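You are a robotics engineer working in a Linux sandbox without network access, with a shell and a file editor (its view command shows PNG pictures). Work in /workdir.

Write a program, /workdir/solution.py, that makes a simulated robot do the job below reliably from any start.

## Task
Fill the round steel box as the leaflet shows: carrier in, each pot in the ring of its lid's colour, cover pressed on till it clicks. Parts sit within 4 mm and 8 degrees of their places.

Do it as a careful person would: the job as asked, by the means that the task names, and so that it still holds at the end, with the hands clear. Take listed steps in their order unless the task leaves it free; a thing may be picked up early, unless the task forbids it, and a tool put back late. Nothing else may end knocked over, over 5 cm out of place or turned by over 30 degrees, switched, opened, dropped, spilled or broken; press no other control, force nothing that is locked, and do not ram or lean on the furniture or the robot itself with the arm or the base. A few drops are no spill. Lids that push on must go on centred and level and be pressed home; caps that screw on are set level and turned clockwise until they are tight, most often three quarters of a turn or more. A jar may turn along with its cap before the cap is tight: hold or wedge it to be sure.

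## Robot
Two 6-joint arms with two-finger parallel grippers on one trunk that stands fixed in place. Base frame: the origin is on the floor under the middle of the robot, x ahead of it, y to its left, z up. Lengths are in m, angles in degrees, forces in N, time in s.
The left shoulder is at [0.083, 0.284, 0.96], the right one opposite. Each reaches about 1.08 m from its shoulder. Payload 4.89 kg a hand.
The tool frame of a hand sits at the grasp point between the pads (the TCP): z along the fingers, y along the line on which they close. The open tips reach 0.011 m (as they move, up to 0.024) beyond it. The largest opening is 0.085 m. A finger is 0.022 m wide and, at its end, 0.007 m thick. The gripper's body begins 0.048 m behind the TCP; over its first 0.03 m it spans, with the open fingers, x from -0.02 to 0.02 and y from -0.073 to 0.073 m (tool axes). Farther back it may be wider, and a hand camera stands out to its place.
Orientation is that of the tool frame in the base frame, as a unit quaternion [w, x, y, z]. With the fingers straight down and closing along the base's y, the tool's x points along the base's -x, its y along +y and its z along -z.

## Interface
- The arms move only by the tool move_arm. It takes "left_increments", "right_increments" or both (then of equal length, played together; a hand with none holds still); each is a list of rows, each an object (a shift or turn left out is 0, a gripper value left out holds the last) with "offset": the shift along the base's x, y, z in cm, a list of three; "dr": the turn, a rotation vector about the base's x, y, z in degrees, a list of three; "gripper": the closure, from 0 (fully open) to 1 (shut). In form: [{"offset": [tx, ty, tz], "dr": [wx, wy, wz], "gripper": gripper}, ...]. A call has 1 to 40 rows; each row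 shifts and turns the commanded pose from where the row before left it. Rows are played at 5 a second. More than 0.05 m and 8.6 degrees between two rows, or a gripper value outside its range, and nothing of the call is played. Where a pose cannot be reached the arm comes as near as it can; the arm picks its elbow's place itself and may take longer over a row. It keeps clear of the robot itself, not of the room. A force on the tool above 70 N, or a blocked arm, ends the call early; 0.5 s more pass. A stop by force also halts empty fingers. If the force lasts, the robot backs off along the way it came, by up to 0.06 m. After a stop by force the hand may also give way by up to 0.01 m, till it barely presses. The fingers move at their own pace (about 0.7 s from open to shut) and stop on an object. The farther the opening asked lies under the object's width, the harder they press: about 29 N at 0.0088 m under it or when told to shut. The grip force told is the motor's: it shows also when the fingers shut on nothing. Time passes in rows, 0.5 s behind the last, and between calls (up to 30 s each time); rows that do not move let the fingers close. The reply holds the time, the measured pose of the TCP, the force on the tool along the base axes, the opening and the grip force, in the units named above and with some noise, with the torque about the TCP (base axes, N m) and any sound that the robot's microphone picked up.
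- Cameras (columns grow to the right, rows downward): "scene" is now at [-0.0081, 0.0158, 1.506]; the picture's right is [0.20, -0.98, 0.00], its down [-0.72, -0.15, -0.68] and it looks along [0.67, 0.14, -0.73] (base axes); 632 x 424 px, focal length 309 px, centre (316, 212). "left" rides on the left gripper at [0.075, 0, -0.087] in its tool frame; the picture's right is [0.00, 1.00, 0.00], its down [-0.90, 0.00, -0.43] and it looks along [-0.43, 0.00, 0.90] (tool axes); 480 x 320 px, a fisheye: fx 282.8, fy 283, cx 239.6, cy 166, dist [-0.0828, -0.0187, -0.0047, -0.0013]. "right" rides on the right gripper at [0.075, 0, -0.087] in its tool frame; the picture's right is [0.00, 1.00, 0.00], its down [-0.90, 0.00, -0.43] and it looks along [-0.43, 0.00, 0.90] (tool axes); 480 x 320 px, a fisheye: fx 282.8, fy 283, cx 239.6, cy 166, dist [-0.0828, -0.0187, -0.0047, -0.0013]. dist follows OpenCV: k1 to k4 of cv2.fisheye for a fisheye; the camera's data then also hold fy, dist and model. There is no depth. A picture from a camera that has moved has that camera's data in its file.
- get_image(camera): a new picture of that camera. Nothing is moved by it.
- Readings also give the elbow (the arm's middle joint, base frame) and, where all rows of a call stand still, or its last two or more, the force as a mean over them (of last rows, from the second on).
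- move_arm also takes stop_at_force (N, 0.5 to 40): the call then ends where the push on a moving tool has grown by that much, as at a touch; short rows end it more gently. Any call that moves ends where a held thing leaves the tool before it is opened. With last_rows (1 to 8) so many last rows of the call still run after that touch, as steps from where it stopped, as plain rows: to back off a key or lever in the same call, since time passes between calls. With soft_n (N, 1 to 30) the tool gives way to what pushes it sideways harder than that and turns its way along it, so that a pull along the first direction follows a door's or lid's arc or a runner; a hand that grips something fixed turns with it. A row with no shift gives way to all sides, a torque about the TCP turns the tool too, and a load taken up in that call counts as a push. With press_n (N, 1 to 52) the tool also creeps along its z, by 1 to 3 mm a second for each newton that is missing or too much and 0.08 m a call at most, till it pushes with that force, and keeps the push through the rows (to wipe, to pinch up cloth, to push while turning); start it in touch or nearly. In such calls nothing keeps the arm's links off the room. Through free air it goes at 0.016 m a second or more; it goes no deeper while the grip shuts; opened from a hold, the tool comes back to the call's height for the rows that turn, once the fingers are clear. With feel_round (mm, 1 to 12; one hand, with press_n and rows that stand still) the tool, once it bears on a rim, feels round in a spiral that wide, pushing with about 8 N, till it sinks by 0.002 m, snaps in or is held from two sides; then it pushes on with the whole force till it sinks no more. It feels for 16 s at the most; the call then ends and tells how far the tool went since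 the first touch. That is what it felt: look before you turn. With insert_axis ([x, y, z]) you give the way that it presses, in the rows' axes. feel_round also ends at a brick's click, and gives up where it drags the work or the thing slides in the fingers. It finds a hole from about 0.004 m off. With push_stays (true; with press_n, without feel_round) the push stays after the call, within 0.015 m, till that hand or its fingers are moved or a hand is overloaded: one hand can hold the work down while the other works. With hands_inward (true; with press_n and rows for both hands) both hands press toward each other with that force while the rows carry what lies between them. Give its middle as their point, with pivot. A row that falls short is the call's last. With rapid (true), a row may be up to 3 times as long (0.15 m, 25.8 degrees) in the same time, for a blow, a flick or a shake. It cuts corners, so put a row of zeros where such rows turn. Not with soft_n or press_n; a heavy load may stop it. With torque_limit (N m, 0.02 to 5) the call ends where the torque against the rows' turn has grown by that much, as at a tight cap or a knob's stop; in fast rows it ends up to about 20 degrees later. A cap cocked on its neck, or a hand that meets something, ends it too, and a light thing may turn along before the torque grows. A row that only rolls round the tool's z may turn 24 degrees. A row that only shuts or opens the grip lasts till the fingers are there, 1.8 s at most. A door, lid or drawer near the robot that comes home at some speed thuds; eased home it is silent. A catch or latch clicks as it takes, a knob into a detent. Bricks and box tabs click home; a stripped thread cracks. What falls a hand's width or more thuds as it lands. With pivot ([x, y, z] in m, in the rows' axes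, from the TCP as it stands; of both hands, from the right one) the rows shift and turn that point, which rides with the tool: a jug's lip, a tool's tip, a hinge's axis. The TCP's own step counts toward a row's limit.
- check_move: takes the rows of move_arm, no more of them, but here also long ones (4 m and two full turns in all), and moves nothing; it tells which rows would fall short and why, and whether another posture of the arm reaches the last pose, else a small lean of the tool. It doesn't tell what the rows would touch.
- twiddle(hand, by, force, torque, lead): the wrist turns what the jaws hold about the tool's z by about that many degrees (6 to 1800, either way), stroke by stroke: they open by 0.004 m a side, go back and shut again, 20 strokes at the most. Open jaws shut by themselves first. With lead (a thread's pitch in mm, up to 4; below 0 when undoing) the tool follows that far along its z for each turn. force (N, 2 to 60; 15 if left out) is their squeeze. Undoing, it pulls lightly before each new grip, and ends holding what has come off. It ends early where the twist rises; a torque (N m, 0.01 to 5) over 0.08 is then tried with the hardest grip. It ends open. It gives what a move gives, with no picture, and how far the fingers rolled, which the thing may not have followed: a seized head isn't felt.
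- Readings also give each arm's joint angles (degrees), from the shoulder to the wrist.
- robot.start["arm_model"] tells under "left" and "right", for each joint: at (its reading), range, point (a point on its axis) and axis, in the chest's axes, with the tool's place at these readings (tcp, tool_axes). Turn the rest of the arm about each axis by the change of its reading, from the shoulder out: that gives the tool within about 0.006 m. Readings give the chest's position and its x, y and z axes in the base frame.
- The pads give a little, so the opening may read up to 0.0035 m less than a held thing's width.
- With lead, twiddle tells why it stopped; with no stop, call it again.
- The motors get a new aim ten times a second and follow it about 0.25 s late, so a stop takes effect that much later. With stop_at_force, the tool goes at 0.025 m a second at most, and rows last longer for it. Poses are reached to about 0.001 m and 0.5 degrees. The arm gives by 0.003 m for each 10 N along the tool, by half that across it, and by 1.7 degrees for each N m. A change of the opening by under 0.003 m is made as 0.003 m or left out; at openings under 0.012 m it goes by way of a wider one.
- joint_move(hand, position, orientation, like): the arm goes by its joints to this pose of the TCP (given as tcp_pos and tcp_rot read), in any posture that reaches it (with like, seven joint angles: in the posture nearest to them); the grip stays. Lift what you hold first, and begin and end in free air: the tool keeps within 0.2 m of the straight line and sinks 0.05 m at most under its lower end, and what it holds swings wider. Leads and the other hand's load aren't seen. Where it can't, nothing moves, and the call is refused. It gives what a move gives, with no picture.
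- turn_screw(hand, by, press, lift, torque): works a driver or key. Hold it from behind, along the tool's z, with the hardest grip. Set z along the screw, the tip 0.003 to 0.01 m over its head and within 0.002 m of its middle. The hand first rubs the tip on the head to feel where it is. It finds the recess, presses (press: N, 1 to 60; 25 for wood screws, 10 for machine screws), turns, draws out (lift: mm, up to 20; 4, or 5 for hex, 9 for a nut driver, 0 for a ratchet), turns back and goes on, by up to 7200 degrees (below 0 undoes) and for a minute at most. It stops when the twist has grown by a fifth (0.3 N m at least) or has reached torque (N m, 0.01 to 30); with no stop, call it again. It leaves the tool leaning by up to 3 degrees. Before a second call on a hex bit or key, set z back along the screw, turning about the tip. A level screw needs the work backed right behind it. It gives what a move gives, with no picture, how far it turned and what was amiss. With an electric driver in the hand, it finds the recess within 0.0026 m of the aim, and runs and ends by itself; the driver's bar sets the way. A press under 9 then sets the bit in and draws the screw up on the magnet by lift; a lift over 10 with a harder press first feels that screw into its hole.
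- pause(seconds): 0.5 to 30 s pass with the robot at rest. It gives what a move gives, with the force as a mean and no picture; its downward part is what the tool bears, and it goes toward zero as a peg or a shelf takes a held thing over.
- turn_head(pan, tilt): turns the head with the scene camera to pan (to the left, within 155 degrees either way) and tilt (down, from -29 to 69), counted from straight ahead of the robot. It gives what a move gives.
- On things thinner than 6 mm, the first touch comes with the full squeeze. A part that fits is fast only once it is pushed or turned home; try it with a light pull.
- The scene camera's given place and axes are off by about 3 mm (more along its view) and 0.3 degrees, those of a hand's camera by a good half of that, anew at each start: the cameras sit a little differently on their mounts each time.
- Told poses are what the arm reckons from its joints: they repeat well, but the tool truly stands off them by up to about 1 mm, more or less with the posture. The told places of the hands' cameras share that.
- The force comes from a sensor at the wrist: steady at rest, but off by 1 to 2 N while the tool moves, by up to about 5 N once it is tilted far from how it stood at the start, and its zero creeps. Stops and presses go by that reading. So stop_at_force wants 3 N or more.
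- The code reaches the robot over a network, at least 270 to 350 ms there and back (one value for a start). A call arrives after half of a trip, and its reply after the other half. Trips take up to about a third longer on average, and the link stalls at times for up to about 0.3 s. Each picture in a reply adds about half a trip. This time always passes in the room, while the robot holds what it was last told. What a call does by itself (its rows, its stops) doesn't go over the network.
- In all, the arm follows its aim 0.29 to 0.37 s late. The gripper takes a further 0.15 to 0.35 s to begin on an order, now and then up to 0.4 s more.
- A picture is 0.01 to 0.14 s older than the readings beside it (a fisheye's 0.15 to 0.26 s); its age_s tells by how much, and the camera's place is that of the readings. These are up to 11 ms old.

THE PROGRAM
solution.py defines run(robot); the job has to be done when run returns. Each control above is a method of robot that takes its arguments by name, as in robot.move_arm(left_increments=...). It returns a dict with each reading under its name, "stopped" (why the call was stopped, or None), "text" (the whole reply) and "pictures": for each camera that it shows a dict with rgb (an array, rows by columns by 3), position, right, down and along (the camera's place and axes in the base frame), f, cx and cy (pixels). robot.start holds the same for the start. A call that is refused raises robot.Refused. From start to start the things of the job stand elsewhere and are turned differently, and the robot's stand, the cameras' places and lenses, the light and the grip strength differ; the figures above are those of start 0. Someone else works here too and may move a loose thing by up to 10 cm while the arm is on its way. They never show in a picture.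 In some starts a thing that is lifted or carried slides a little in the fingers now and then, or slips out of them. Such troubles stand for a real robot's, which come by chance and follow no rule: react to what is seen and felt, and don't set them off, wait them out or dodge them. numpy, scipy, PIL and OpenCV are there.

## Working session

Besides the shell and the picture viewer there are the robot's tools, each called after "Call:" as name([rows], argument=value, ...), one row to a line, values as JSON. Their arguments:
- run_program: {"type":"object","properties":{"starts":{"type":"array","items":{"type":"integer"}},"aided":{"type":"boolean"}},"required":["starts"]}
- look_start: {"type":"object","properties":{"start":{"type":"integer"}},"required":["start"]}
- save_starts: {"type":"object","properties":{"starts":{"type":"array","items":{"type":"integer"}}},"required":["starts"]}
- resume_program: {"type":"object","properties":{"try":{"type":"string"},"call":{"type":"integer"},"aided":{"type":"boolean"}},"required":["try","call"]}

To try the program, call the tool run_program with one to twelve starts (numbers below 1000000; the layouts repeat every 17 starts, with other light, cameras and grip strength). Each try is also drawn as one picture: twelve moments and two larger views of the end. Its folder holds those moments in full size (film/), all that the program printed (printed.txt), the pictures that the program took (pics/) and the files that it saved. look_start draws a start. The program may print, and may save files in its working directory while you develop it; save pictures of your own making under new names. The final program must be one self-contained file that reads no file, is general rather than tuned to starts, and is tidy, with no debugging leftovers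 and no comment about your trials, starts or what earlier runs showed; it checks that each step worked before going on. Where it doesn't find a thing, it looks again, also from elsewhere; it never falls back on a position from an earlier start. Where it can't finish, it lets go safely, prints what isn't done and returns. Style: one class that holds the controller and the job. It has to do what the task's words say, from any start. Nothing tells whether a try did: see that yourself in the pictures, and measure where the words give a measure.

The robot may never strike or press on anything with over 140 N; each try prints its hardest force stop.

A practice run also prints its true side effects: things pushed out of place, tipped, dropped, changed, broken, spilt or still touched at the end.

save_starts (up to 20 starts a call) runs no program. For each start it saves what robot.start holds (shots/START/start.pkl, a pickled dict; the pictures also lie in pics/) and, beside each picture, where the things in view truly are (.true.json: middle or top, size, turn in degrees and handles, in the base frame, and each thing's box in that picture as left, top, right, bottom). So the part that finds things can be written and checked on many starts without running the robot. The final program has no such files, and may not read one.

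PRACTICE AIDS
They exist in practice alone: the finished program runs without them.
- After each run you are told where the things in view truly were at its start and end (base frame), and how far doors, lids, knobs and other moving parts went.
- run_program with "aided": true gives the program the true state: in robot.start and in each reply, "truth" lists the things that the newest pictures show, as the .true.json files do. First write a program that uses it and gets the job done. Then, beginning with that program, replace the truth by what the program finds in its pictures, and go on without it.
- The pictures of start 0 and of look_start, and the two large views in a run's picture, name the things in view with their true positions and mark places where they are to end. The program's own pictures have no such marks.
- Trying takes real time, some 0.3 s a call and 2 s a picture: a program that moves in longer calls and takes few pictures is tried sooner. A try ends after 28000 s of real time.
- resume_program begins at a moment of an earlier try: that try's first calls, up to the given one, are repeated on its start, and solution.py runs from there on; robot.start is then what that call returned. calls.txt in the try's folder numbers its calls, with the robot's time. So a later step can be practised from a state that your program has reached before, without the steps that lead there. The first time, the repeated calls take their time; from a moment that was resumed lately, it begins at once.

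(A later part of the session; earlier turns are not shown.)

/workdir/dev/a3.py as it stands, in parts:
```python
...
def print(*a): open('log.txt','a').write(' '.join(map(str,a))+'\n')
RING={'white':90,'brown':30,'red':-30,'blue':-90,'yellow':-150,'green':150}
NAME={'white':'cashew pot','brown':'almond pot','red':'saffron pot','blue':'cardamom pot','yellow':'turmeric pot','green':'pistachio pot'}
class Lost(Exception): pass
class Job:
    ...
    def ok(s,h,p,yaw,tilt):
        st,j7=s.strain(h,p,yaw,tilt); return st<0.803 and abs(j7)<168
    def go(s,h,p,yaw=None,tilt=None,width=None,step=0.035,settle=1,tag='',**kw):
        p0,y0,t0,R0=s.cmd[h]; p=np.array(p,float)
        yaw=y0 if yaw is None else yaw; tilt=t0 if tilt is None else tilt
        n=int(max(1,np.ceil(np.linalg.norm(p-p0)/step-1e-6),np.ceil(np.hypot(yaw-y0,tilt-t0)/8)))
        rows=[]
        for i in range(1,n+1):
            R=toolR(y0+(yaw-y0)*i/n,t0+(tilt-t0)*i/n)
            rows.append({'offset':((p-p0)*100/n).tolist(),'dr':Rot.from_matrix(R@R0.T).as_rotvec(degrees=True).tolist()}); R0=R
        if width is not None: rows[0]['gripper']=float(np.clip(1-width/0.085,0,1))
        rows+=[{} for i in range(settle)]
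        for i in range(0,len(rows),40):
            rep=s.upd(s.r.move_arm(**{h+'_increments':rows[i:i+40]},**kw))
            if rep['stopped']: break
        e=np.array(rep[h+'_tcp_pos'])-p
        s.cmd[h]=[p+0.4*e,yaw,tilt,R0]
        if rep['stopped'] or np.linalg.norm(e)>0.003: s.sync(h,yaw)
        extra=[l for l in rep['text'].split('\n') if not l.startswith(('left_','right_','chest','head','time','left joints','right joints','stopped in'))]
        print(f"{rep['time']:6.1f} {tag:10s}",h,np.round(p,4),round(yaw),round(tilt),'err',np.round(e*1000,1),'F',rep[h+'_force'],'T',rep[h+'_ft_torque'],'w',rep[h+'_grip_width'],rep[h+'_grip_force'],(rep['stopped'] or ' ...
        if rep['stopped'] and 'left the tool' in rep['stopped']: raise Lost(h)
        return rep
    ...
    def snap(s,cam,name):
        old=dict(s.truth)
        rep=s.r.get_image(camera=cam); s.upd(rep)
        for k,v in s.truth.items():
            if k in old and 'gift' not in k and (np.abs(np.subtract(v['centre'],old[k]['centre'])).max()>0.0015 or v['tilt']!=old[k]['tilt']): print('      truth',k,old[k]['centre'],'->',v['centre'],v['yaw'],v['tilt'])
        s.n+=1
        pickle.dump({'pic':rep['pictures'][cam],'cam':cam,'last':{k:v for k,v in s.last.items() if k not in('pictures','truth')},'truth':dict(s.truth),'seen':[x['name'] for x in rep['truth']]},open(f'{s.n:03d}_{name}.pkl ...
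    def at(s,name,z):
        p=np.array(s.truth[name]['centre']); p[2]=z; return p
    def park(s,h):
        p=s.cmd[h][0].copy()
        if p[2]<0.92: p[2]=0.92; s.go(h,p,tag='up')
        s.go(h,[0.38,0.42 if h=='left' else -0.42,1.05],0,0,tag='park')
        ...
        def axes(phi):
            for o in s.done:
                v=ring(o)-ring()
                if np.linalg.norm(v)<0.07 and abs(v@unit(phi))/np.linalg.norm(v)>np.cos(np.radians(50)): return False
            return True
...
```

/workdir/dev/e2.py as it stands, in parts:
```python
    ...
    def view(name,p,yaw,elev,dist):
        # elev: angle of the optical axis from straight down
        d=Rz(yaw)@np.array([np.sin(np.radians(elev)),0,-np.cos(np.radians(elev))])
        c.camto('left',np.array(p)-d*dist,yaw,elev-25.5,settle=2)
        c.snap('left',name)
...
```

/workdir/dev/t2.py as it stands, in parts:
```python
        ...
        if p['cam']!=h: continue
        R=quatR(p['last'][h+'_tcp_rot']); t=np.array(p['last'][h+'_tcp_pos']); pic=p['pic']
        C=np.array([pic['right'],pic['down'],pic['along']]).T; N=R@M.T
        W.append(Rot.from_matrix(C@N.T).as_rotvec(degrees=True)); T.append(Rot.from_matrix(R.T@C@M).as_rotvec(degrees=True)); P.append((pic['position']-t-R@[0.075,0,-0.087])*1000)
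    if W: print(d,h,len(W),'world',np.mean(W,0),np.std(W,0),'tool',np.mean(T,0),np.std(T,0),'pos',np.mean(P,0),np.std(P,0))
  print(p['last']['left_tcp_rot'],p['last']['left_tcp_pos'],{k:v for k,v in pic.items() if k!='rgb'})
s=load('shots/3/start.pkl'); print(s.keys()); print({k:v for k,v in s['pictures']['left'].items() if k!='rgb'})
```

```bash
cd /workdir && cat > dev/v.py <<'E'
from types import SimpleNamespace
import cv2
import numpy as np
from scipy import ndimage
from scipy.spatial.transform import Rotation

UP = np.array([0.0, 0.0, 1.0])
def unit(deg):
    a = np.radians(deg)
    return np.stack([np.cos(a), np.sin(a), 0 * a], -1)
def wrap(deg):
    return (deg + 180) % 360 - 180
def frame(origin, axes=np.eye(3)):
    pose = np.eye(4)
    pose[:3, :3], pose[:3, 3] = axes, origin
    return pose
def turned(vector):
    return cv2.Rodrigues(np.radians(np.asarray(vector, float)))[0]
def apply(pose, points):
    return points @ pose[:3, :3].T + pose[:3, 3]
inv = np.linalg.inv
MOUNT = frame([0.075, 0, -0.087], turned([0, -25.5, 0]) @ turned([0, 0, 90]))

def make_view(picture, pose=None):
    rgb = picture['rgb'].astype(np.float32)
    rgb = cv2.GaussianBlur(rgb / np.percentile(rgb.max(2), 80), (0, 0), 0.7)
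    r, g, b = cv2.split(rgb)
    grey = (r + g + b) / 3
    level = cv2.GaussianBlur(grey, (0, 0), 8) + 0.15
    layers = {'tone': np.dstack([grey, r - g, (r + g) / 2 - b]), 'pale': rgb.min(2)[..., None], 'warm': ((r - b) / (r + b + 0.2) * level * 2)[..., None]}
    layers['warm'] = ((r - b) / (r + b + 0.2))[..., None]
    slopes = {}
    for name, layer in layers.items():
        gain = 1.0 if name == 'warm' else 1 / level[..., None]
        slopes[name] = [np.gradient(layer, axis=k) * gain for k in (1, 0)]
    if pose is None:
        pose = frame(picture['position'], np.transpose([picture[k] for k in ('right', 'down', 'along')]))
    return SimpleNamespace(rgb=rgb, slopes=slopes, pose=pose, focal=np.array([picture['f'], picture.get('fy', picture['f'])]),
                           centre=np.array([picture['cx'], picture['cy']]), bend=picture['dist'] if picture.get('model') == 'fisheye' else None,
                           clear=np.ones(grey.shape, np.float32))

def pixels(view, points):
    """Pixel places of points given in the camera's axes."""
    xy, z = points[..., :2], points[..., 2:]
    if view.bend is None:
        return view.centre + view.focal * xy / np.maximum(z, 1e-3)
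    r = np.linalg.norm(xy, axis=-1, keepdims=True) + 1e-12
    angle = np.minimum(np.arctan2(r, z), 1.3)
    return view.centre + view.focal * xy / r * angle * np.polyval([*view.bend[::-1], 1], angle ** 2)

def project(view, points):
    return pixels(view, apply(inv(view.pose), points))

def sample(image, uv):
    flat = uv.reshape(-1, 2).astype(np.float32)
    pad = -len(flat) % 256
    grid = np.pad(flat, ((0, pad), (0, 0))).reshape(-1, 256, 2)
    out = cv2.remap(image, grid, None, cv2.INTER_LINEAR)
    return out.reshape(len(flat) + pad, -1)[:len(flat)].reshape(*uv.shape[:-1], -1)

def response(view, layer, uv, normal):
    dx, dy = (sample(s, uv) for s in view.slopes[layer])
    slope = dx * normal[..., :1] + dy * normal[..., 1:]
    return np.linalg.norm(slope, axis=-1) if layer == 'tone' else slope[..., 0]

def circle(radius, height, layer, sign=1, count=60, centre=(0, 0, 0)):
    out = unit(np.arange(count) * 360 / count)
    return SimpleNamespace(points=centre + radius * out + height * UP, out=out, layer=layer, sign=sign)

def part(contour, keep):
    return SimpleNamespace(points=contour.points[keep], out=contour.out[keep], layer=contour.layer, sign=contour.sign)

def traced(view, relative, contour):
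    uv = pixels(view, apply(relative, contour.points))
    along = pixels(view, apply(relative, contour.points + 1e-4 * np.cross(UP, contour.out))) - uv
    normal = along[:, ::-1] * [-1, 1] / np.linalg.norm(along, axis=1, keepdims=True)
    return uv, normal * contour.sign

def find_edges(view, relative, contour, reach):
    uv, normal = traced(view, relative, contour)
    steps = np.arange(-reach - 0.5, reach + 0.51, 0.5)
    profile = response(view, contour.layer, uv[:, None] + steps[:, None] * normal[:, None], normal[:, None])
    a, b, c = profile[:, :-2], profile[:, 1:-1], profile[:, 2:]
    peaks = np.where((b >= a) & (b > c), b * (1 - 0.5 * (steps[1:-1] / reach) ** 2), 0)
    rows, best = np.arange(len(uv)), peaks.argmax(1)
    a, b, c = a[rows, best], b[rows, best], c[rows, best]
    shift = steps[1 + best] + 0.25 * np.clip((a - c) / np.minimum(a - 2 * b + c, -1e-9), -1, 1)
    weight = np.clip(peaks[rows, best] / 0.06, 0, 1)
    return uv + shift[:, None] * normal, normal, weight, shift
E
cat > dev/data.py <<'E'
import sys,glob,pickle; sys.path.insert(0,'dev')
from v import *
from scipy.optimize import least_squares
np.set_printoptions(precision=2,suppress=True,linewidth=170)
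RUNS=sorted(glob.glob('runs/00[567]_*'),key=lambda s:int(s.split('start')[1]))
def load(f): return pickle.load(open(f,'rb'))
def quatR(q): return Rotation.from_quat([q[1],q[2],q[3],q[0]]).as_matrix()
def told(pic): return frame(pic['position'],np.transpose([pic[k] for k in('right','down','along')]))
_off={}
def offset(run,h):
    if (run,h) not in _off:
        s=load('shots/%s/start.pkl'%run.split('start')[1])
        T=frame(s[h+'_tcp_pos'],quatR(s[h+'_tcp_rot']))@MOUNT
        _off[run,h]=np.array(s['pictures'][h]['position'])-T[:3,3]
    return _off[run,h]
def get(f):
    p=load(f); run=f.rsplit('/',1)[0]; h=p['cam']
    if h=='scene': v=make_view(p['pic'])
    else:
        T=told(p['pic']); U,_,Vt=np.linalg.svd(T[:3,:3]); T[:3,:3]=U@Vt; T[:3,3]-=offset(run,h)
        v=make_view(p['pic'],T); v.tool=T@inv(MOUNT); v.width=p['last'][h+'_grip_width']
    v.truth=p['truth']; v.hand=h; v.name=f; v.raw=p['pic']['rgb']; v.last=p['last']; v.run=run
    return v
def files(run,*names): return [f for n in names for f in sorted(glob.glob(f'{run}/*_{n}.pkl'))]
NAME={'white':'cashew pot','brown':'almond pot','red':'saffron pot','blue':'cardamom pot','yellow':'turmeric pot','green':'pistachio pot'}
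def show(view,sc=2,marks=()):
    im=np.clip(view.rgb[:,:,::-1]*190,0,255).astype(np.uint8); im=cv2.resize(im,None,fx=sc,fy=sc,interpolation=cv2.INTER_CUBIC)
    for uv,col in marks:
        for u in np.reshape(uv,(-1,2)):
            if np.abs(u).max()<2000: cv2.circle(im,(int((u[0]+.5)*sc),int((u[1]+.5)*sc)),1,col,-1)
    im=cv2.rotate(im,cv2.ROTATE_180) if view.bend is not None else im
    cv2.putText(im,view.name[-32:],(3,14),0,0.5,(0,255,255),1)
    return im
def tile(ims,cols,out='m0.png'):
    H=max(i.shape[0] for i in ims); W=max(i.shape[1] for i in ims)
    ims=[cv2.copyMakeBorder(i,0,H-i.shape[0],0,W-i.shape[1],0) for i in ims]
    while len(ims)%cols: ims.append(ims[0]*0)
    cv2.imwrite(out,np.vstack([np.hstack(ims[i:i+cols]) for i in range(0,len(ims),cols)]))
E
cat > dev/c1.py <<'E'
from data import *
print(MOUNT)
RING=[30,-30,-90,-150,150]
def shape(d):
    cs=[circle(d[0],d[1],'pale',-1,120)]
    for a in RING: cs.append(circle(d[3],d[4],'pale',1,40,d[2]*unit(a)))
    return cs
res=[]
for run in RUNS:
    vs=[get(f) for f in files(run,'survey0','survey1','box_view','carrier_hover','carrier_at','carrier_held')]
    vs=[v for v in vs if v.hand=='left']
    t=vs[0].truth['pot carrier']
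    # params: x y z yaw, cam 6, dims 5, lens 1
    p0=np.array([t['centre'][0],t['centre'][1],0.74,t['yaw'],0,0,0,0,0,0,0.085,0.018,0.0555,0.027,0.018,0])
    sig=np.array([1,1,1e-6,10,.005,.005,.005,.5,.5,.5,.01,.01,.01,.01,.01,0.02])
    p=p0.copy(); vs=vs[:5]
    f0=vs[0].focal.copy()
    def rel(p,v):
        v.focal=f0*(1+p[15])
        return inv(v.pose@frame(p[4:7],turned(p[7:10])))@frame(p[:3],turned([0,0,p[3]]))
    for reach in (6,4,3,2,1.5):
        E=[[find_edges(v,rel(p,v),c,reach) for c in shape(p[10:15])] for v in vs]
        def f(q):
            r=[]
            for v,e in zip(vs,E):
                T=rel(q,v)
                for c,(tg,n,w,s) in zip(shape(q[10:15]),e): r.append(((pixels(v,apply(T,c.points))-tg)*n).sum(1)*w)
            return np.concatenate(r+[(q-p0)/sig*0.5])
        o=least_squares(f,p,x_scale=sig.clip(1e-6,0.01),loss='cauchy',f_scale=reach/5,max_nfev=8); p=o.x
    print(run[-7:],'pos',(p[:2]-p0[:2])*1000,round(p[3]-p0[3],2),'cam',p[4:7]*1000,p[7:10],'dims',p[10:15]*1000,'f%',round(p[15]*100,2),'med',np.median(np.abs(o.fun[o.fun!=0])).round(2))
    res.append(p)
print(np.median(res,0)[10:]*1000)
E
cd /workdir && time python dev/c1.py
```

```text
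[[ 0.   -0.9  -0.43  0.07]
 [ 1.    0.    0.    0.  ]
 [ 0.   -0.43  0.9  -0.09]
 [ 0.    0.    0.    1.  ]]
_start0 pos [-4.71 -2.68] -0.39 cam [ 3.06 -1.89 -2.57] [-0.11  0.33 -0.08] dims [84.84 24.18 55.67 27.25 24.86] f% 0.35 med 0.18
_start1 pos [-1.8   0.59] 0.52 cam [-0.45 -1.98  1.49] [-0.06  0.05 -0.14] dims [85.33 15.8  56.12 27.51 16.17] f% -0.1 med 0.17
_start2 pos [-2.25  0.92] 0.15 cam [ 2.2   3.77 -2.22] [ 0.06  0.13 -0.28] dims [85.33 25.25 56.04 27.43 25.78] f% 0.17 med 0.18
_start3 pos [0.51 1.83] 0.41 cam [0.94 2.61 1.98] [-0.19  0.05 -0.04] dims [85.25 21.4  56.07 27.53 21.75] f% 0.14 med 0.18
_start4 pos [-1.56 -0.05] 0.47 cam [ 0.86 -0.22 -0.49] [-0.19 -0.05  0.  ] dims [85.47 23.45 56.   27.35 24.08] f% 0.09 med 0.23
_start5 pos [-1.1   0.42] -0.01 cam [ 0.66  1.3  -3.41] [-0.13  0.06 -0.19] dims [85.25 23.39 56.04 27.46 23.87] f% 0.2 med 0.18
_start6 pos [-1.09  0.92] -0.21 cam [1.57 1.57 2.01] [-0.05  0.18 -0.26] dims [85.36 18.65 56.1  27.5  19.16] f% 0.03 med 0.17
_start7 pos [0.23 0.44] -0.32 cam [ 1.24  0.8  -2.6 ] [-0.02  0.    0.03] dims [85.18 22.42 55.99 27.43 22.68] f% 0.28 med 0.18
_start8 pos [-0.55  0.81] 0.23 cam [ 2.58  1.96 -2.09] [-0.01  0.18 -0.01] dims [85.23 21.55 55.96 27.33 22.02] f% 0.47 med 0.22
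_start9 pos [-0.7   4.88] 0.73 cam [ 2.41  7.16 -8.16] [ 0.12  0.06 -0.43] dims [85.53 24.16 56.21 27.57 24.67] f% -0.03 med 0.18
start10 pos [-2.53 -0.21] 0.11 cam [ 3.66  1.1  -2.57] [0.01 0.19 0.08] dims [85.33 23.57 55.88 27.22 24.32] f% 0.12 med 0.27
start11 pos [-0.75 -0.01] 0.31 cam [-0.17 -0.16 -3.57] [-0.26  0.19  0.13] dims [85.31 20.78 56.03 27.41 21.27] f% 0.31 med 0.19
start12 pos [-0.1  -0.02] -0.16 cam [-0.39 -2.1   1.8 ] [-0.26  0.13 -0.08] dims [85.32 17.85 56.09 27.49 18.25] f% 0.11 med 0.18
start13 pos [-1.57  4.65] 0.31 cam [ 1.93  3.9  -6.46] [ 0.22  0.06 -0.19] dims [85.67 24.1  56.21 27.43 24.67] f% 0.05 med 0.23
start14 pos [-0.96 -4.58] 0.09 cam [-1.05 -2.96  2.01] [-0.04  0.18  0.21] dims [85.21 19.89 55.9  27.32 20.49] f% 0.61 med 0.23
start15 pos [-1.53  1.61] 0.13 cam [ 0.27  2.32 -4.09] [ 0.06  0.   -0.14] dims [85.57 24.53 56.07 27.29 25.22] f% 0.21 med 0.26
start16 pos [0.8  0.67] -0.35 cam [-0.73  0.54  2.7 ] [-0.16  0.36 -0.01] dims [85.3  21.18 56.05 27.39 21.54] f% 0.19 med 0.23
[85.32 22.42 56.04 27.43 22.68  1.71]
real	0m17.536s
user	0m32.229s
sys	0m0.252s
```

```bash
cd /workdir && sed '$d' dev/a3.py > solution.py && cat >> solution.py <<'E'
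def run(robot):
    s=Job(robot); s.park('right'); s.park('left'); s.snap('scene','scene0')
    pots=sorted([k for k in s.truth if k.endswith(' pot')],key=lambda k:s.truth[k]['centre'][0])
    for h in ('left','right'):
        for name,z in [('pot carrier',0.805),('round steel box',0.80),(pots[2],0.795),('clear cover',0.81)]:
            if h=='right' and name!='round steel box' and name!='pot carrier': continue
            for yaw,tilt,hov in [(45,0,.07),(45,30,.07),(130,0,.08),(-45,0,.07),(-135,0,.07),(-135,-30,.08),(-135,-25,.16),(0,0,.14)]:
                p=s.at(name,z+hov)
                if tilt>0: p=p+0.03*unit(yaw)*-1
                if not s.ok(h,p,yaw,tilt):
                    if s.ok(h,p,yaw+360,tilt): yaw+=360
                    else: continue
                s.go(h,p,yaw,tilt,tag='view'); s.snap(h,'v'+name.split()[-1])
        s.park(h)
E
```

```text
(no output)
```

Call:
run_program(starts=[1,2,9], aided=true)

```text
start 1: the program ran to its end; ended at 176 s after 89 calls; force stops 0; side effects: none; picture: runs/008_start1/film.png
truly, at the start (base frame, m): round steel box middle [0.681, 0.165, 0.757], turned -45.0 degrees; pot carrier middle [0.527, 0.313, 0.772], turned -24.0 degrees; almond pot middle [0.558, -0.025, 0.769], turned -76.0 degrees; cashew pot middle [0.374, 0.237, 0.769], turned 8.0 degrees; pistachio pot middle [0.637, 0.009, 0.769], turned -140.0 degrees; turmeric pot middle [0.453, 0.096, 0.769], turned -103.0 degrees; cardamom pot middle [0.672, -0.08, 0.769], turned 6.0 degrees; saffron pot middle [0.327, 0.163, 0.769], turned -9.0 degrees; clear cover middle [0.823, -0.006, 0.774], turned -45.0 degrees; leaflet middle [0.833, 0.344, 0.873], turned -44.0 degrees; red gift box left front ear middle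 [0.904, -0.333, 0.741], turned to -0.0 degrees (shut 90.0, open 0.0); red gift box left inner wall middle [0.906, -0.209, 0.741], turned to 0.0 degrees (shut 90.0, open 0.0); red gift box left wall top middle [0.932, -0.235, 0.741], turned to 0.0 degrees (shut 90.0, open 0.0); red gift box left outer wall middle [0.958, -0.261, 0.741], turned to -0.0 degrees (shut 90.0, open 0.0); red gift box front wall middle [0.981, -0.412, 0.741], turned to 0.0 degrees (shut 90.0, open 0.0)
truly, at the end (base frame, m): round steel box middle [0.681, 0.165, 0.757], turned -45.0 degrees; pot carrier middle [0.527, 0.313, 0.772], turned -24.0 degrees; almond pot middle [0.558, -0.025, 0.769], turned -76.0 degrees; cashew pot middle [0.374, 0.237, 0.769], turned 8.0 degrees; pistachio pot middle [0.637, 0.009, 0.769], turned -140.0 degrees; turmeric pot middle [0.453, 0.096, 0.769], turned -103.0 degrees; cardamom pot middle [0.672, -0.08, 0.769], turned 6.0 degrees; saffron pot middle [0.327, 0.163, 0.769], turned -9.0 degrees; clear cover middle [0.823, -0.006, 0.774], turned -45.0 degrees
truly, parts that move: red gift box left front ear turns from 90 (shut) to 0 (open) degrees: -0 at the start, -0 to -0 on the way, -0 at the end; red gift box left inner wall turns from 90 (shut) to 0 (open) degrees: 0 at the start, 0 to 0 on the way, 0 at the end; red gift box left wall top turns from 90 (shut) to 0 (open) degrees: 0 at the start, 0 to 0 on the way, 0 at the end; red gift box left outer wall turns from 90 (shut) to 0 (open) degrees: -0 at the start, -0 to -0 on the way, -0 at the end; red gift box front wall turns from 90 (shut) to 0 (open) degrees: 0 at the start, 0 to 0 on the way, 0 at the end; red gift box left back ear turns from 90 (shut) to 0 (open) degrees: 0 at the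 start, 0 to 0 on the way, 0 at the end; red gift box left lid wing turns from 90 (shut) to 0 (open) degrees: 0 at the start, 0 to 0 on the way, 0 at the end

start 2: the program ran to its end; ended at 169 s after 89 calls; force stops 0; side effects: none; picture: runs/008_start2/film.png
truly, at the start (base frame, m): round steel box middle [0.681, 0.165, 0.757], turned -45.0 degrees; pot carrier middle [0.534, 0.312, 0.772], turned -25.0 degrees; almond pot middle [0.625, 0.016, 0.769], turned 150.0 degrees; cashew pot middle [0.383, 0.171, 0.769], turned 83.0 degrees; pistachio pot middle [0.748, -0.116, 0.769], turned -63.0 degrees; turmeric pot middle [0.439, 0.106, 0.769], turned -65.0 degrees; cardamom pot middle [0.786, -0.185, 0.769], turned 20.0 degrees; saffron pot middle [0.553, 0.074, 0.769], turned -158.0 degrees; clear cover middle [0.834, 0.012, 0.774], turned -45.0 degrees; leaflet middle [0.854, 0.314, 0.873], turned -46.0 degrees
truly, at the end (base frame, m): round steel box middle [0.681, 0.165, 0.757], turned -45.0 degrees; pot carrier middle [0.534, 0.312, 0.772], turned -25.0 degrees; almond pot middle [0.625, 0.016, 0.769], turned 150.0 degrees; cashew pot middle [0.383, 0.171, 0.769], turned 83.0 degrees; pistachio pot middle [0.748, -0.116, 0.769], turned -63.0 degrees; turmeric pot middle [0.439, 0.106, 0.769], turned -65.0 degrees; cardamom pot middle [0.786, -0.185, 0.769], turned 20.0 degrees; saffron pot middle [0.553, 0.074, 0.769], turned -158.0 degrees; clear cover middle [0.834, 0.012, 0.774], turned -45.0 degrees
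truly, parts that move: red gift box left inner wall turns from 90 (shut) to 0 (open) degrees: 0 at the start, 0 to 0 on the way, 0 at the end; red gift box left wall top turns from 90 (shut) to 0 (open) degrees: 0 at the start, 0 to 0 on the way, 0 at the end; red gift box left back ear turns from 90 (shut) to 0 (open) degrees: 0 at the start, 0 to 0 on the way, 0 at the end; red gift box left outer wall turns from 90 (shut) to 0 (open) degrees: -0 at the start, -0 to -0 on the way, -0 at the end; red gift box left lid wing turns from 90 (shut) to 0 (open) degrees: 0 at the start, 0 to 0 on the way, 0 at the end

start 9: the program ran to its end; ended at 155 s after 79 calls; force stops 0; side effects: none; picture: runs/008_start9/film.png
truly, at the start (base frame, m): round steel box middle [0.716, 0.059, 0.757], turned -45.0 degrees; pot carrier middle [0.556, 0.221, 0.772], turned -24.0 degrees; almond pot middle [0.416, 0.056, 0.769], turned 172.0 degrees; cashew pot middle [0.647, -0.078, 0.769], turned 21.0 degrees; pistachio pot middle [0.678, -0.197, 0.769], turned 42.0 degrees; turmeric pot middle [0.467, -0.031, 0.769], turned -144.0 degrees; cardamom pot middle [0.763, -0.246, 0.769], turned 62.0 degrees; saffron pot middle [0.562, -0.02, 0.769], turned 161.0 degrees; clear cover middle [0.836, -0.122, 0.774], turned -135.0 degrees; leaflet middle [0.851, 0.253, 0.873], turned -44.0 degrees; red gift box left inner wall middle [0.942, -0.315, 0.741], turned to 0.0 degrees (shut 90.0, open 0.0); red gift box left front ear middle [0.94, -0.439, 0.741], turned to -0.0 degrees (shut 90.0, open 0.0); red gift box left wall top middle [0.968, -0.341, 0.741], turned to 0.0 degrees (shut 90.0, open 0.0)
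truly, at the end (base frame, m): round steel box middle [0.716, 0.059, 0.757], turned -45.0 degrees; pot carrier middle [0.556, 0.221, 0.772], turned -24.0 degrees; almond pot middle [0.416, 0.056, 0.769], turned 172.0 degrees; cashew pot middle [0.647, -0.078, 0.769], turned 21.0 degrees; pistachio pot middle [0.678, -0.197, 0.769], turned 42.0 degrees; turmeric pot middle [0.467, -0.031, 0.769], turned -144.0 degrees; cardamom pot middle [0.763, -0.246, 0.769], turned 62.0 degrees; saffron pot middle [0.562, -0.02, 0.769], turned 161.0 degrees; clear cover middle [0.836, -0.122, 0.774], turned -135.0 degrees
truly, parts that move: red gift box left inner wall turns from 90 (shut) to 0 (open) degrees: 0 at the start, 0 to 0 on the way, 0 at the end; red gift box left front ear turns from 90 (shut) to 0 (open) degrees: -0 at the start, -0 to -0 on the way, -0 at the end; red gift box left wall top turns from 90 (shut) to 0 (open) degrees: 0 at the start, 0 to 0 on the way, 0 at the end
```

```bash
cd /workdir && cat > dev/c2.py <<'E'
from data import *
RING=[30,-30,-90,-150,150]
def shape(d):
    cs=[circle(d[0],d[1],'pale',-1,120)]
    for a in RING: cs.append(circle(d[3],d[4],'pale',1,40,d[2]*unit(a)))
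    return cs
CAL={}
for run in sorted(glob.glob('runs/008_*')):
  for h in ('left','right'):
    vs=[v for v in map(get,files(run,'vcarrier')) if v.hand==h]
    if len(vs)<3: continue
    t=vs[0].truth['pot carrier']
    for lens in (1e-6,0.02):
        p0=np.array([t['centre'][0],t['centre'][1],0.74,t['yaw'],0,0,0,0,0,0,0.085,0.021,0.056,0.0274,0.0213,0,0,0,0])
        sig=np.array([1,1,1e-6,10,.005,.005,.005,.5,.5,.5,.01,.01,.01,.01,.01,lens,lens*100,lens*100,lens])
        p=p0.copy(); f0=np.array([282.8,283]); c0=np.array([239.6,166.0]); b0=np.array([-0.0828, -0.0187, -0.0047, -0.0013])
        def rel(p,v):
            v.focal=f0*(1+p[15]); v.centre=c0+p[16:18]; v.bend=b0+[p[18],0,0,0]
            return inv(v.pose@frame(p[4:7],turned(p[7:10])))@frame(p[:3],turned([0,0,p[3]]))
        for reach in (6,4,3,2,1.5):
            E=[[find_edges(v,rel(p,v),c,reach) for c in shape(p[10:15])] for v in vs]
            def f(q):
                r=[]
                for v,e in zip(vs,E):
                    T=rel(q,v)
                    for c,(tg,n,w,s) in zip(shape(q[10:15]),e): r.append(((pixels(v,apply(T,c.points))-tg)*n).sum(1)*w)
                return np.concatenate(r+[(q-p0)/sig*0.5])
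            o=least_squares(f,p,x_scale=sig.clip(1e-6,0.01),loss='cauchy',f_scale=reach/5,max_nfev=8); p=o.x
        print(run[-7:],h,len(vs),'pos',(p[:2]-p0[:2])*1000,round(p[3]-p0[3],2),'cam',p[4:7]*1000,p[7:10],'dims',p[10:15]*1000,'lens',p[15:]*[100,1,1,100],'med',np.median(np.abs(o.fun[o.fun!=0])).round(3))
        if lens<1e-5: CAL[run,h]=frame(p[4:7],turned(p[7:10]))
    print('   told offset',offset(run,h)*1000)
pickle.dump(CAL,open('dev/cal8.pkl','wb'))
E
time python dev/c2.py
```

```text
_start1 left 8 pos [-0.55 -0.59] 0.31 cam [-2.07 -0.24 -2.15] [0.05 0.09 0.09] dims [84.7  20.91 55.7  27.3  21.09] lens [ 0.  0.  0. -0.] med 0.147
_start1 left 8 pos [-0.54 -0.59] 0.32 cam [-2.04 -0.07 -2.88] [-0.46  0.27  0.09] dims [84.61 20.91 55.65 27.27 21.14] lens [0.36 0.92 2.61 0.2 ] med 0.135
   told offset [-1.6  0.3 -0.6]
_start1 right 5 pos [-0.15 -0.53] 0.8 cam [-2.06  0.16  0.33] [-0.25  0.58 -0.21] dims [85.5  19.7  56.18 27.48 19.86] lens [-0.  0.  0.  0.] med 0.14
_start1 right 5 pos [-0.82 -0.42] 0.0 cam [0.7  1.8  0.23] [-0.  0.  0.] dims [85.61 19.68 56.28 27.22 20.41] lens [ 0.02 -0.   -0.    0.01] med 0.568
   told offset [ 0.2 -0.3 -0.2]
_start2 left 8 pos [-0.51 -0.3 ] 0.09 cam [0.72 1.3  3.01] [ 0.08  0.   -0.25] dims [85.12 20.31 55.94 27.37 20.49] lens [-0.  0.  0.  0.] med 0.164
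_start2 left 8 pos [-0.52 -0.32] 0.09 cam [0.76 2.01 3.4 ] [-0.65  0.05 -0.26] dims [85.54 20.05 56.04 27.42 20.67] lens [-0.46  0.26  4.16  0.5 ] med 0.177
   told offset [ 1.4   1.55 -0.5 ]
_start2 right 5 pos [ 0.46 -0.46] 0.01 cam [ 0.7   0.67 -3.26] [ 0.12  0.21 -0.12] dims [85.26 21.21 56.02 27.37 21.29] lens [-0.  0.  0.  0.] med 0.13
_start2 right 5 pos [ 0.23 -0.33] -0.0 cam [ 1.36 -0.24 -0.23] [0. 0. 0.] dims [84.24 21.23 55.25 27.13 21.35] lens [-0.02 -0.    0.   -0.01] med 0.313
   told offset [-0.7  0.1 -0.4]
_start9 left 8 pos [0.16 0.19] 0.51 cam [-0.13  1.4  -5.42] [-0.05 -0.02 -0.19] dims [85.04 20.37 55.93 27.41 20.5 ] lens [0. 0. 0. 0.] med 0.142
_start9 left 8 pos [0.39 0.39] 0.0 cam [-0.24  1.72 -2.72] [-0. -0.  0.] dims [83.28 22.15 54.87 26.83 21.66] lens [-0.2   0.   -0.   -0.08] med 0.404
   told offset [-1.8  -0.45 -0.5 ]
_start9 right 5 pos [-0.19 -0.42] 0.72 cam [-0.95  0.24  0.12] [ 0.01  0.36 -0.28] dims [85.36 20.21 56.08 27.4  20.36] lens [-0.  0.  0.  0.] med 0.126
_start9 right 5 pos [-0.27 -0.73] 0.0 cam [0.36 0.3  0.2 ] [0. 0. 0.] dims [85.52 20.27 56.15 27.11 20.29] lens [ 0.01 -0.   -0.    0.  ] med 0.363
   told offset [ 0.4 -0.1  0. ]
real	0m13.731s
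user	0m23.206s
sys	0m0.294s
```

```bash
cd /workdir && cat > dev/c3.py <<'E'
from data import *
import matplotlib; matplotlib.use('Agg'); import matplotlib.pyplot as plt
CAL=load('dev/cal8.pkl')
fig,ax=plt.subplots(1,5,figsize=(20,9))
jobs=[('vbox','round steel box',(0.08,0.1),(0,0.04)),('vpot',None,(0.015,0.03),(0,0.062)),('vcover','clear cover',(0.08,0.1),(0,0.055)),('vcover','clear cover',(0.003,0.018),(0.04,0.074)),('vcarrier','pot carrier',(0.003,0.018),(0.02,0.068))]
for a,(tag,name,rr,zz) in zip(ax,jobs):
    rs=np.arange(*rr,0.0002); zs=np.arange(*zz,0.0003); acc=np.zeros((len(zs),len(rs))); n=0
    for run in sorted(glob.glob('runs/008_*')):
        for v in map(get,files(run,tag)):
            v.pose=v.pose@CAL[run,v.hand]
            nm=name or min([k for k in v.truth if k.endswith(' pot')],key=lambda k:np.linalg.norm(v.truth[k]['centre'][:2]-v.tool[:2,3]))
            c=np.array(v.truth[nm]['centre']); c[2]=0.74
            T=inv(v.pose)@frame(c)
            o=unit(np.arange(0,360,6.))
            for i,z in enumerate(zs):
                cc=SimpleNamespace(points=(rs[:,None,None]*o+z*UP).reshape(-1,3),out=np.tile(o,(len(rs),1)),sign=1)
                uv,nn=traced(v,T,cc)
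                acc[i]+=np.minimum(response(v,'tone',uv,nn),0.15).reshape(len(rs),-1).mean(1)
    a.imshow(acc,origin='lower',extent=[rs[0]*1e3,rs[-1]*1e3,zs[0]*1e3,zs[-1]*1e3],cmap='turbo'); a.set_title(tag); a.grid(alpha=.3)
plt.tight_layout(); plt.savefig('m0.png',dpi=80)
E
time python dev/c3.py
```

```text
Traceback (most recent call last):
  File "/workdir/dev/c3.py", line 2, in <module>
    import matplotlib; matplotlib.use('Agg'); import matplotlib.pyplot as plt
    ^^^^^^^^^^^^^^^^^
ModuleNotFoundError: No module named 'matplotlib'

real	0m0.431s
user	0m0.588s
sys	0m0.040s
```

View /workdir/m0.png

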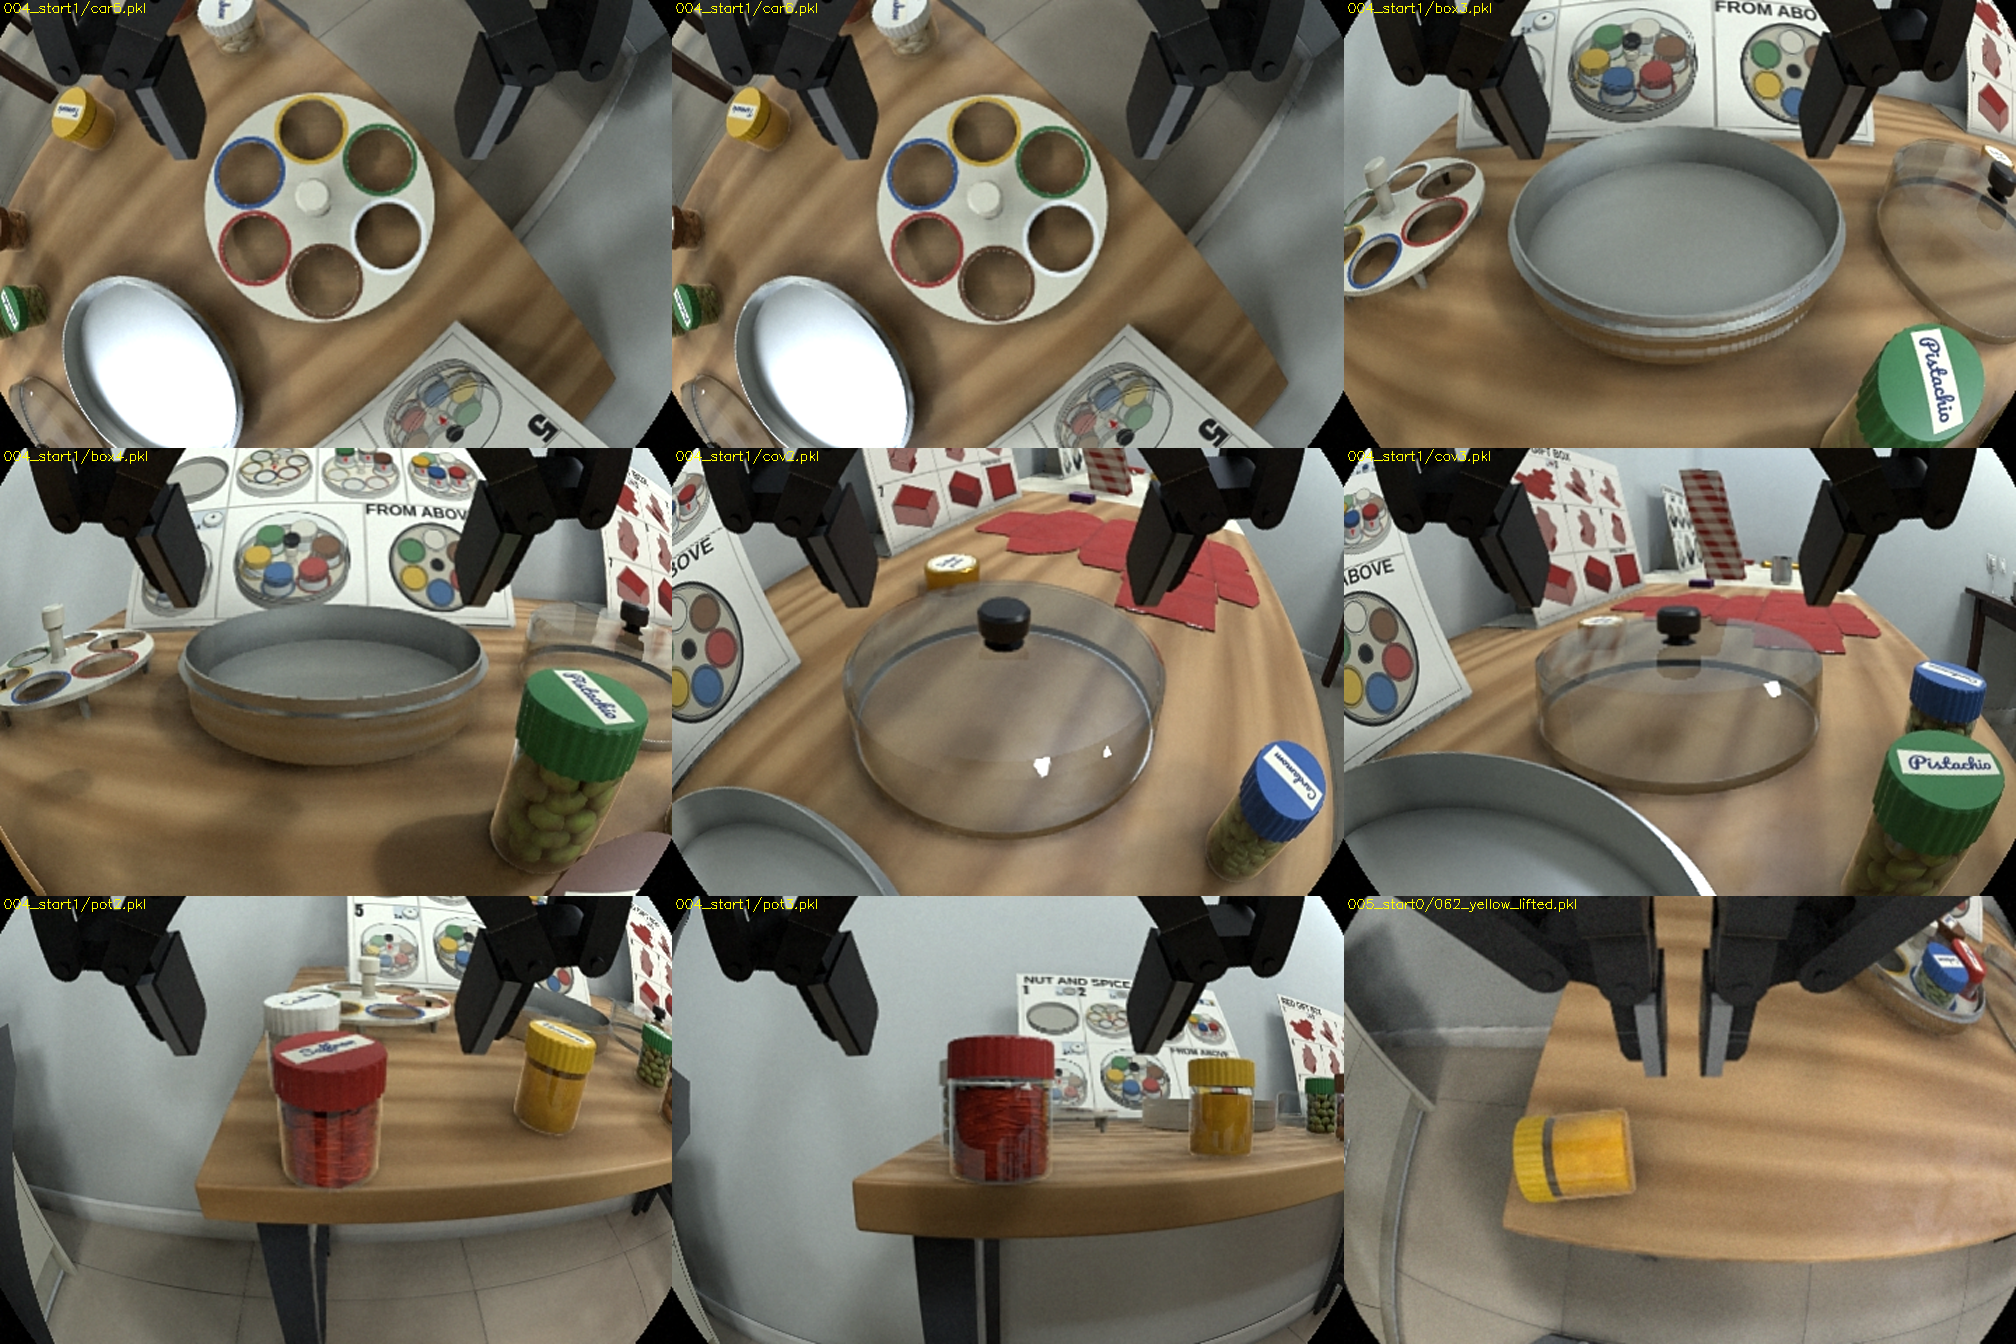

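```bash
cd /workdir && python - <<'E'
s=open('dev/c3.py').read()
s=s.replace("import matplotlib; matplotlib.use('Agg'); import matplotlib.pyplot as plt\n","").replace("fig,ax=plt.subplots(1,5,figsize=(20,9))","ax=range(5); ims=[]")
s=s[:s.index("    a.imshow")]+'''    im=cv2.applyColorMap(cv2.normalize(acc[::-1],None,0,255,cv2.NORM_MINMAX).astype(np.uint8),cv2.COLORMAP_TURBO)
    im=cv2.resize(im,None,fx=3,fy=3.6,interpolation=cv2.INTER_LINEAR)
    for r in np.arange(np.ceil(rr[0]*200)*5,rr[1]*1e3,5): x=int((r/1e3-rr[0])/0.0002*3+1.5); cv2.line(im,(x,0),(x,12),(255,255,255)); cv2.putText(im,'%d'%r,(x,24),0,0.4,(255,255,255))
    for z in np.arange(np.ceil(zz[0]*200)*5,zz[1]*1e3,5): y=int(im.shape[0]-(z/1e3-zz[0])/0.0003*3.6-1.8); cv2.line(im,(0,y),(12,y),(255,255,255)); cv2.putText(im,'%d'%z,(14,y),0,0.4,(255,255,255))
    ims.append(im)
    pk=(acc==ndimage.maximum_filter(acc,7)); I=np.argwhere(pk); I=I[np.argsort(-acc[pk])][:8]
    print(tag,[(round(rs[j]*1e3,1),round(zs[i]*1e3,1),round(acc[i,j]/acc.max(),2)) for i,j in I])
tile(ims,5)
'''
open('dev/c3.py','w').write(s)
E
time python dev/c3.py | sed 's/np.float64//g'
```

```text
vbox [((93.4), (27.9), (1.0)), ((88.2), (33.3), (0.9)), ((90.0), (0.0), (0.36)), ((88.4), (2.7), (0.36)), ((83.0), (0.0), (0.22)), ((99.0), (39.9), (0.17))]
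vpot [((23.0), (56.7), (1.0)), ((24.2), (48.6), (0.77)), ((22.8), (1.2), (0.55)), ((23.6), (24.9), (0.48)), ((23.8), (26.7), (0.48)), ((23.6), (21.6), (0.48)), ((18.6), (21.9), (0.44)), ((15.0), (12.3), (0.43))]
vcover [((90.2), (42.9), (1.0)), ((93.6), (0.0), (0.91)), ((92.6), (6.9), (0.83)), ((90.4), (0.0), (0.74)), ((87.2), (9.9), (0.7)), ((95.8), (54.9), (0.23)), ((99.2), (49.2), (0.22)), ((98.4), (53.4), (0.22))]
vcover [((14.0), (65.5), (1.0)), ((4.0), (55.3), (0.17)), ((5.0), (49.0), (0.16)), ((6.2), (53.2), (0.16)), ((3.0), (42.7), (0.15)), ((6.2), (72.7), (0.12)), ((4.4), (73.9), (0.12)), ((3.0), (59.2), (0.12))]
vcarrier [((11.2), (61.4), (1.0)), ((9.0), (64.4), (0.95)), ((9.8), (20.0), (0.6)), ((16.4), (52.4), (0.54)), ((17.0), (67.4), (0.48)), ((17.8), (67.4), (0.48)), ((7.0), (23.3), (0.48)), ((3.0), (38.0), (0.38))]
real	0m34.826s
user	0m34.030s
sys	0m0.312s
```

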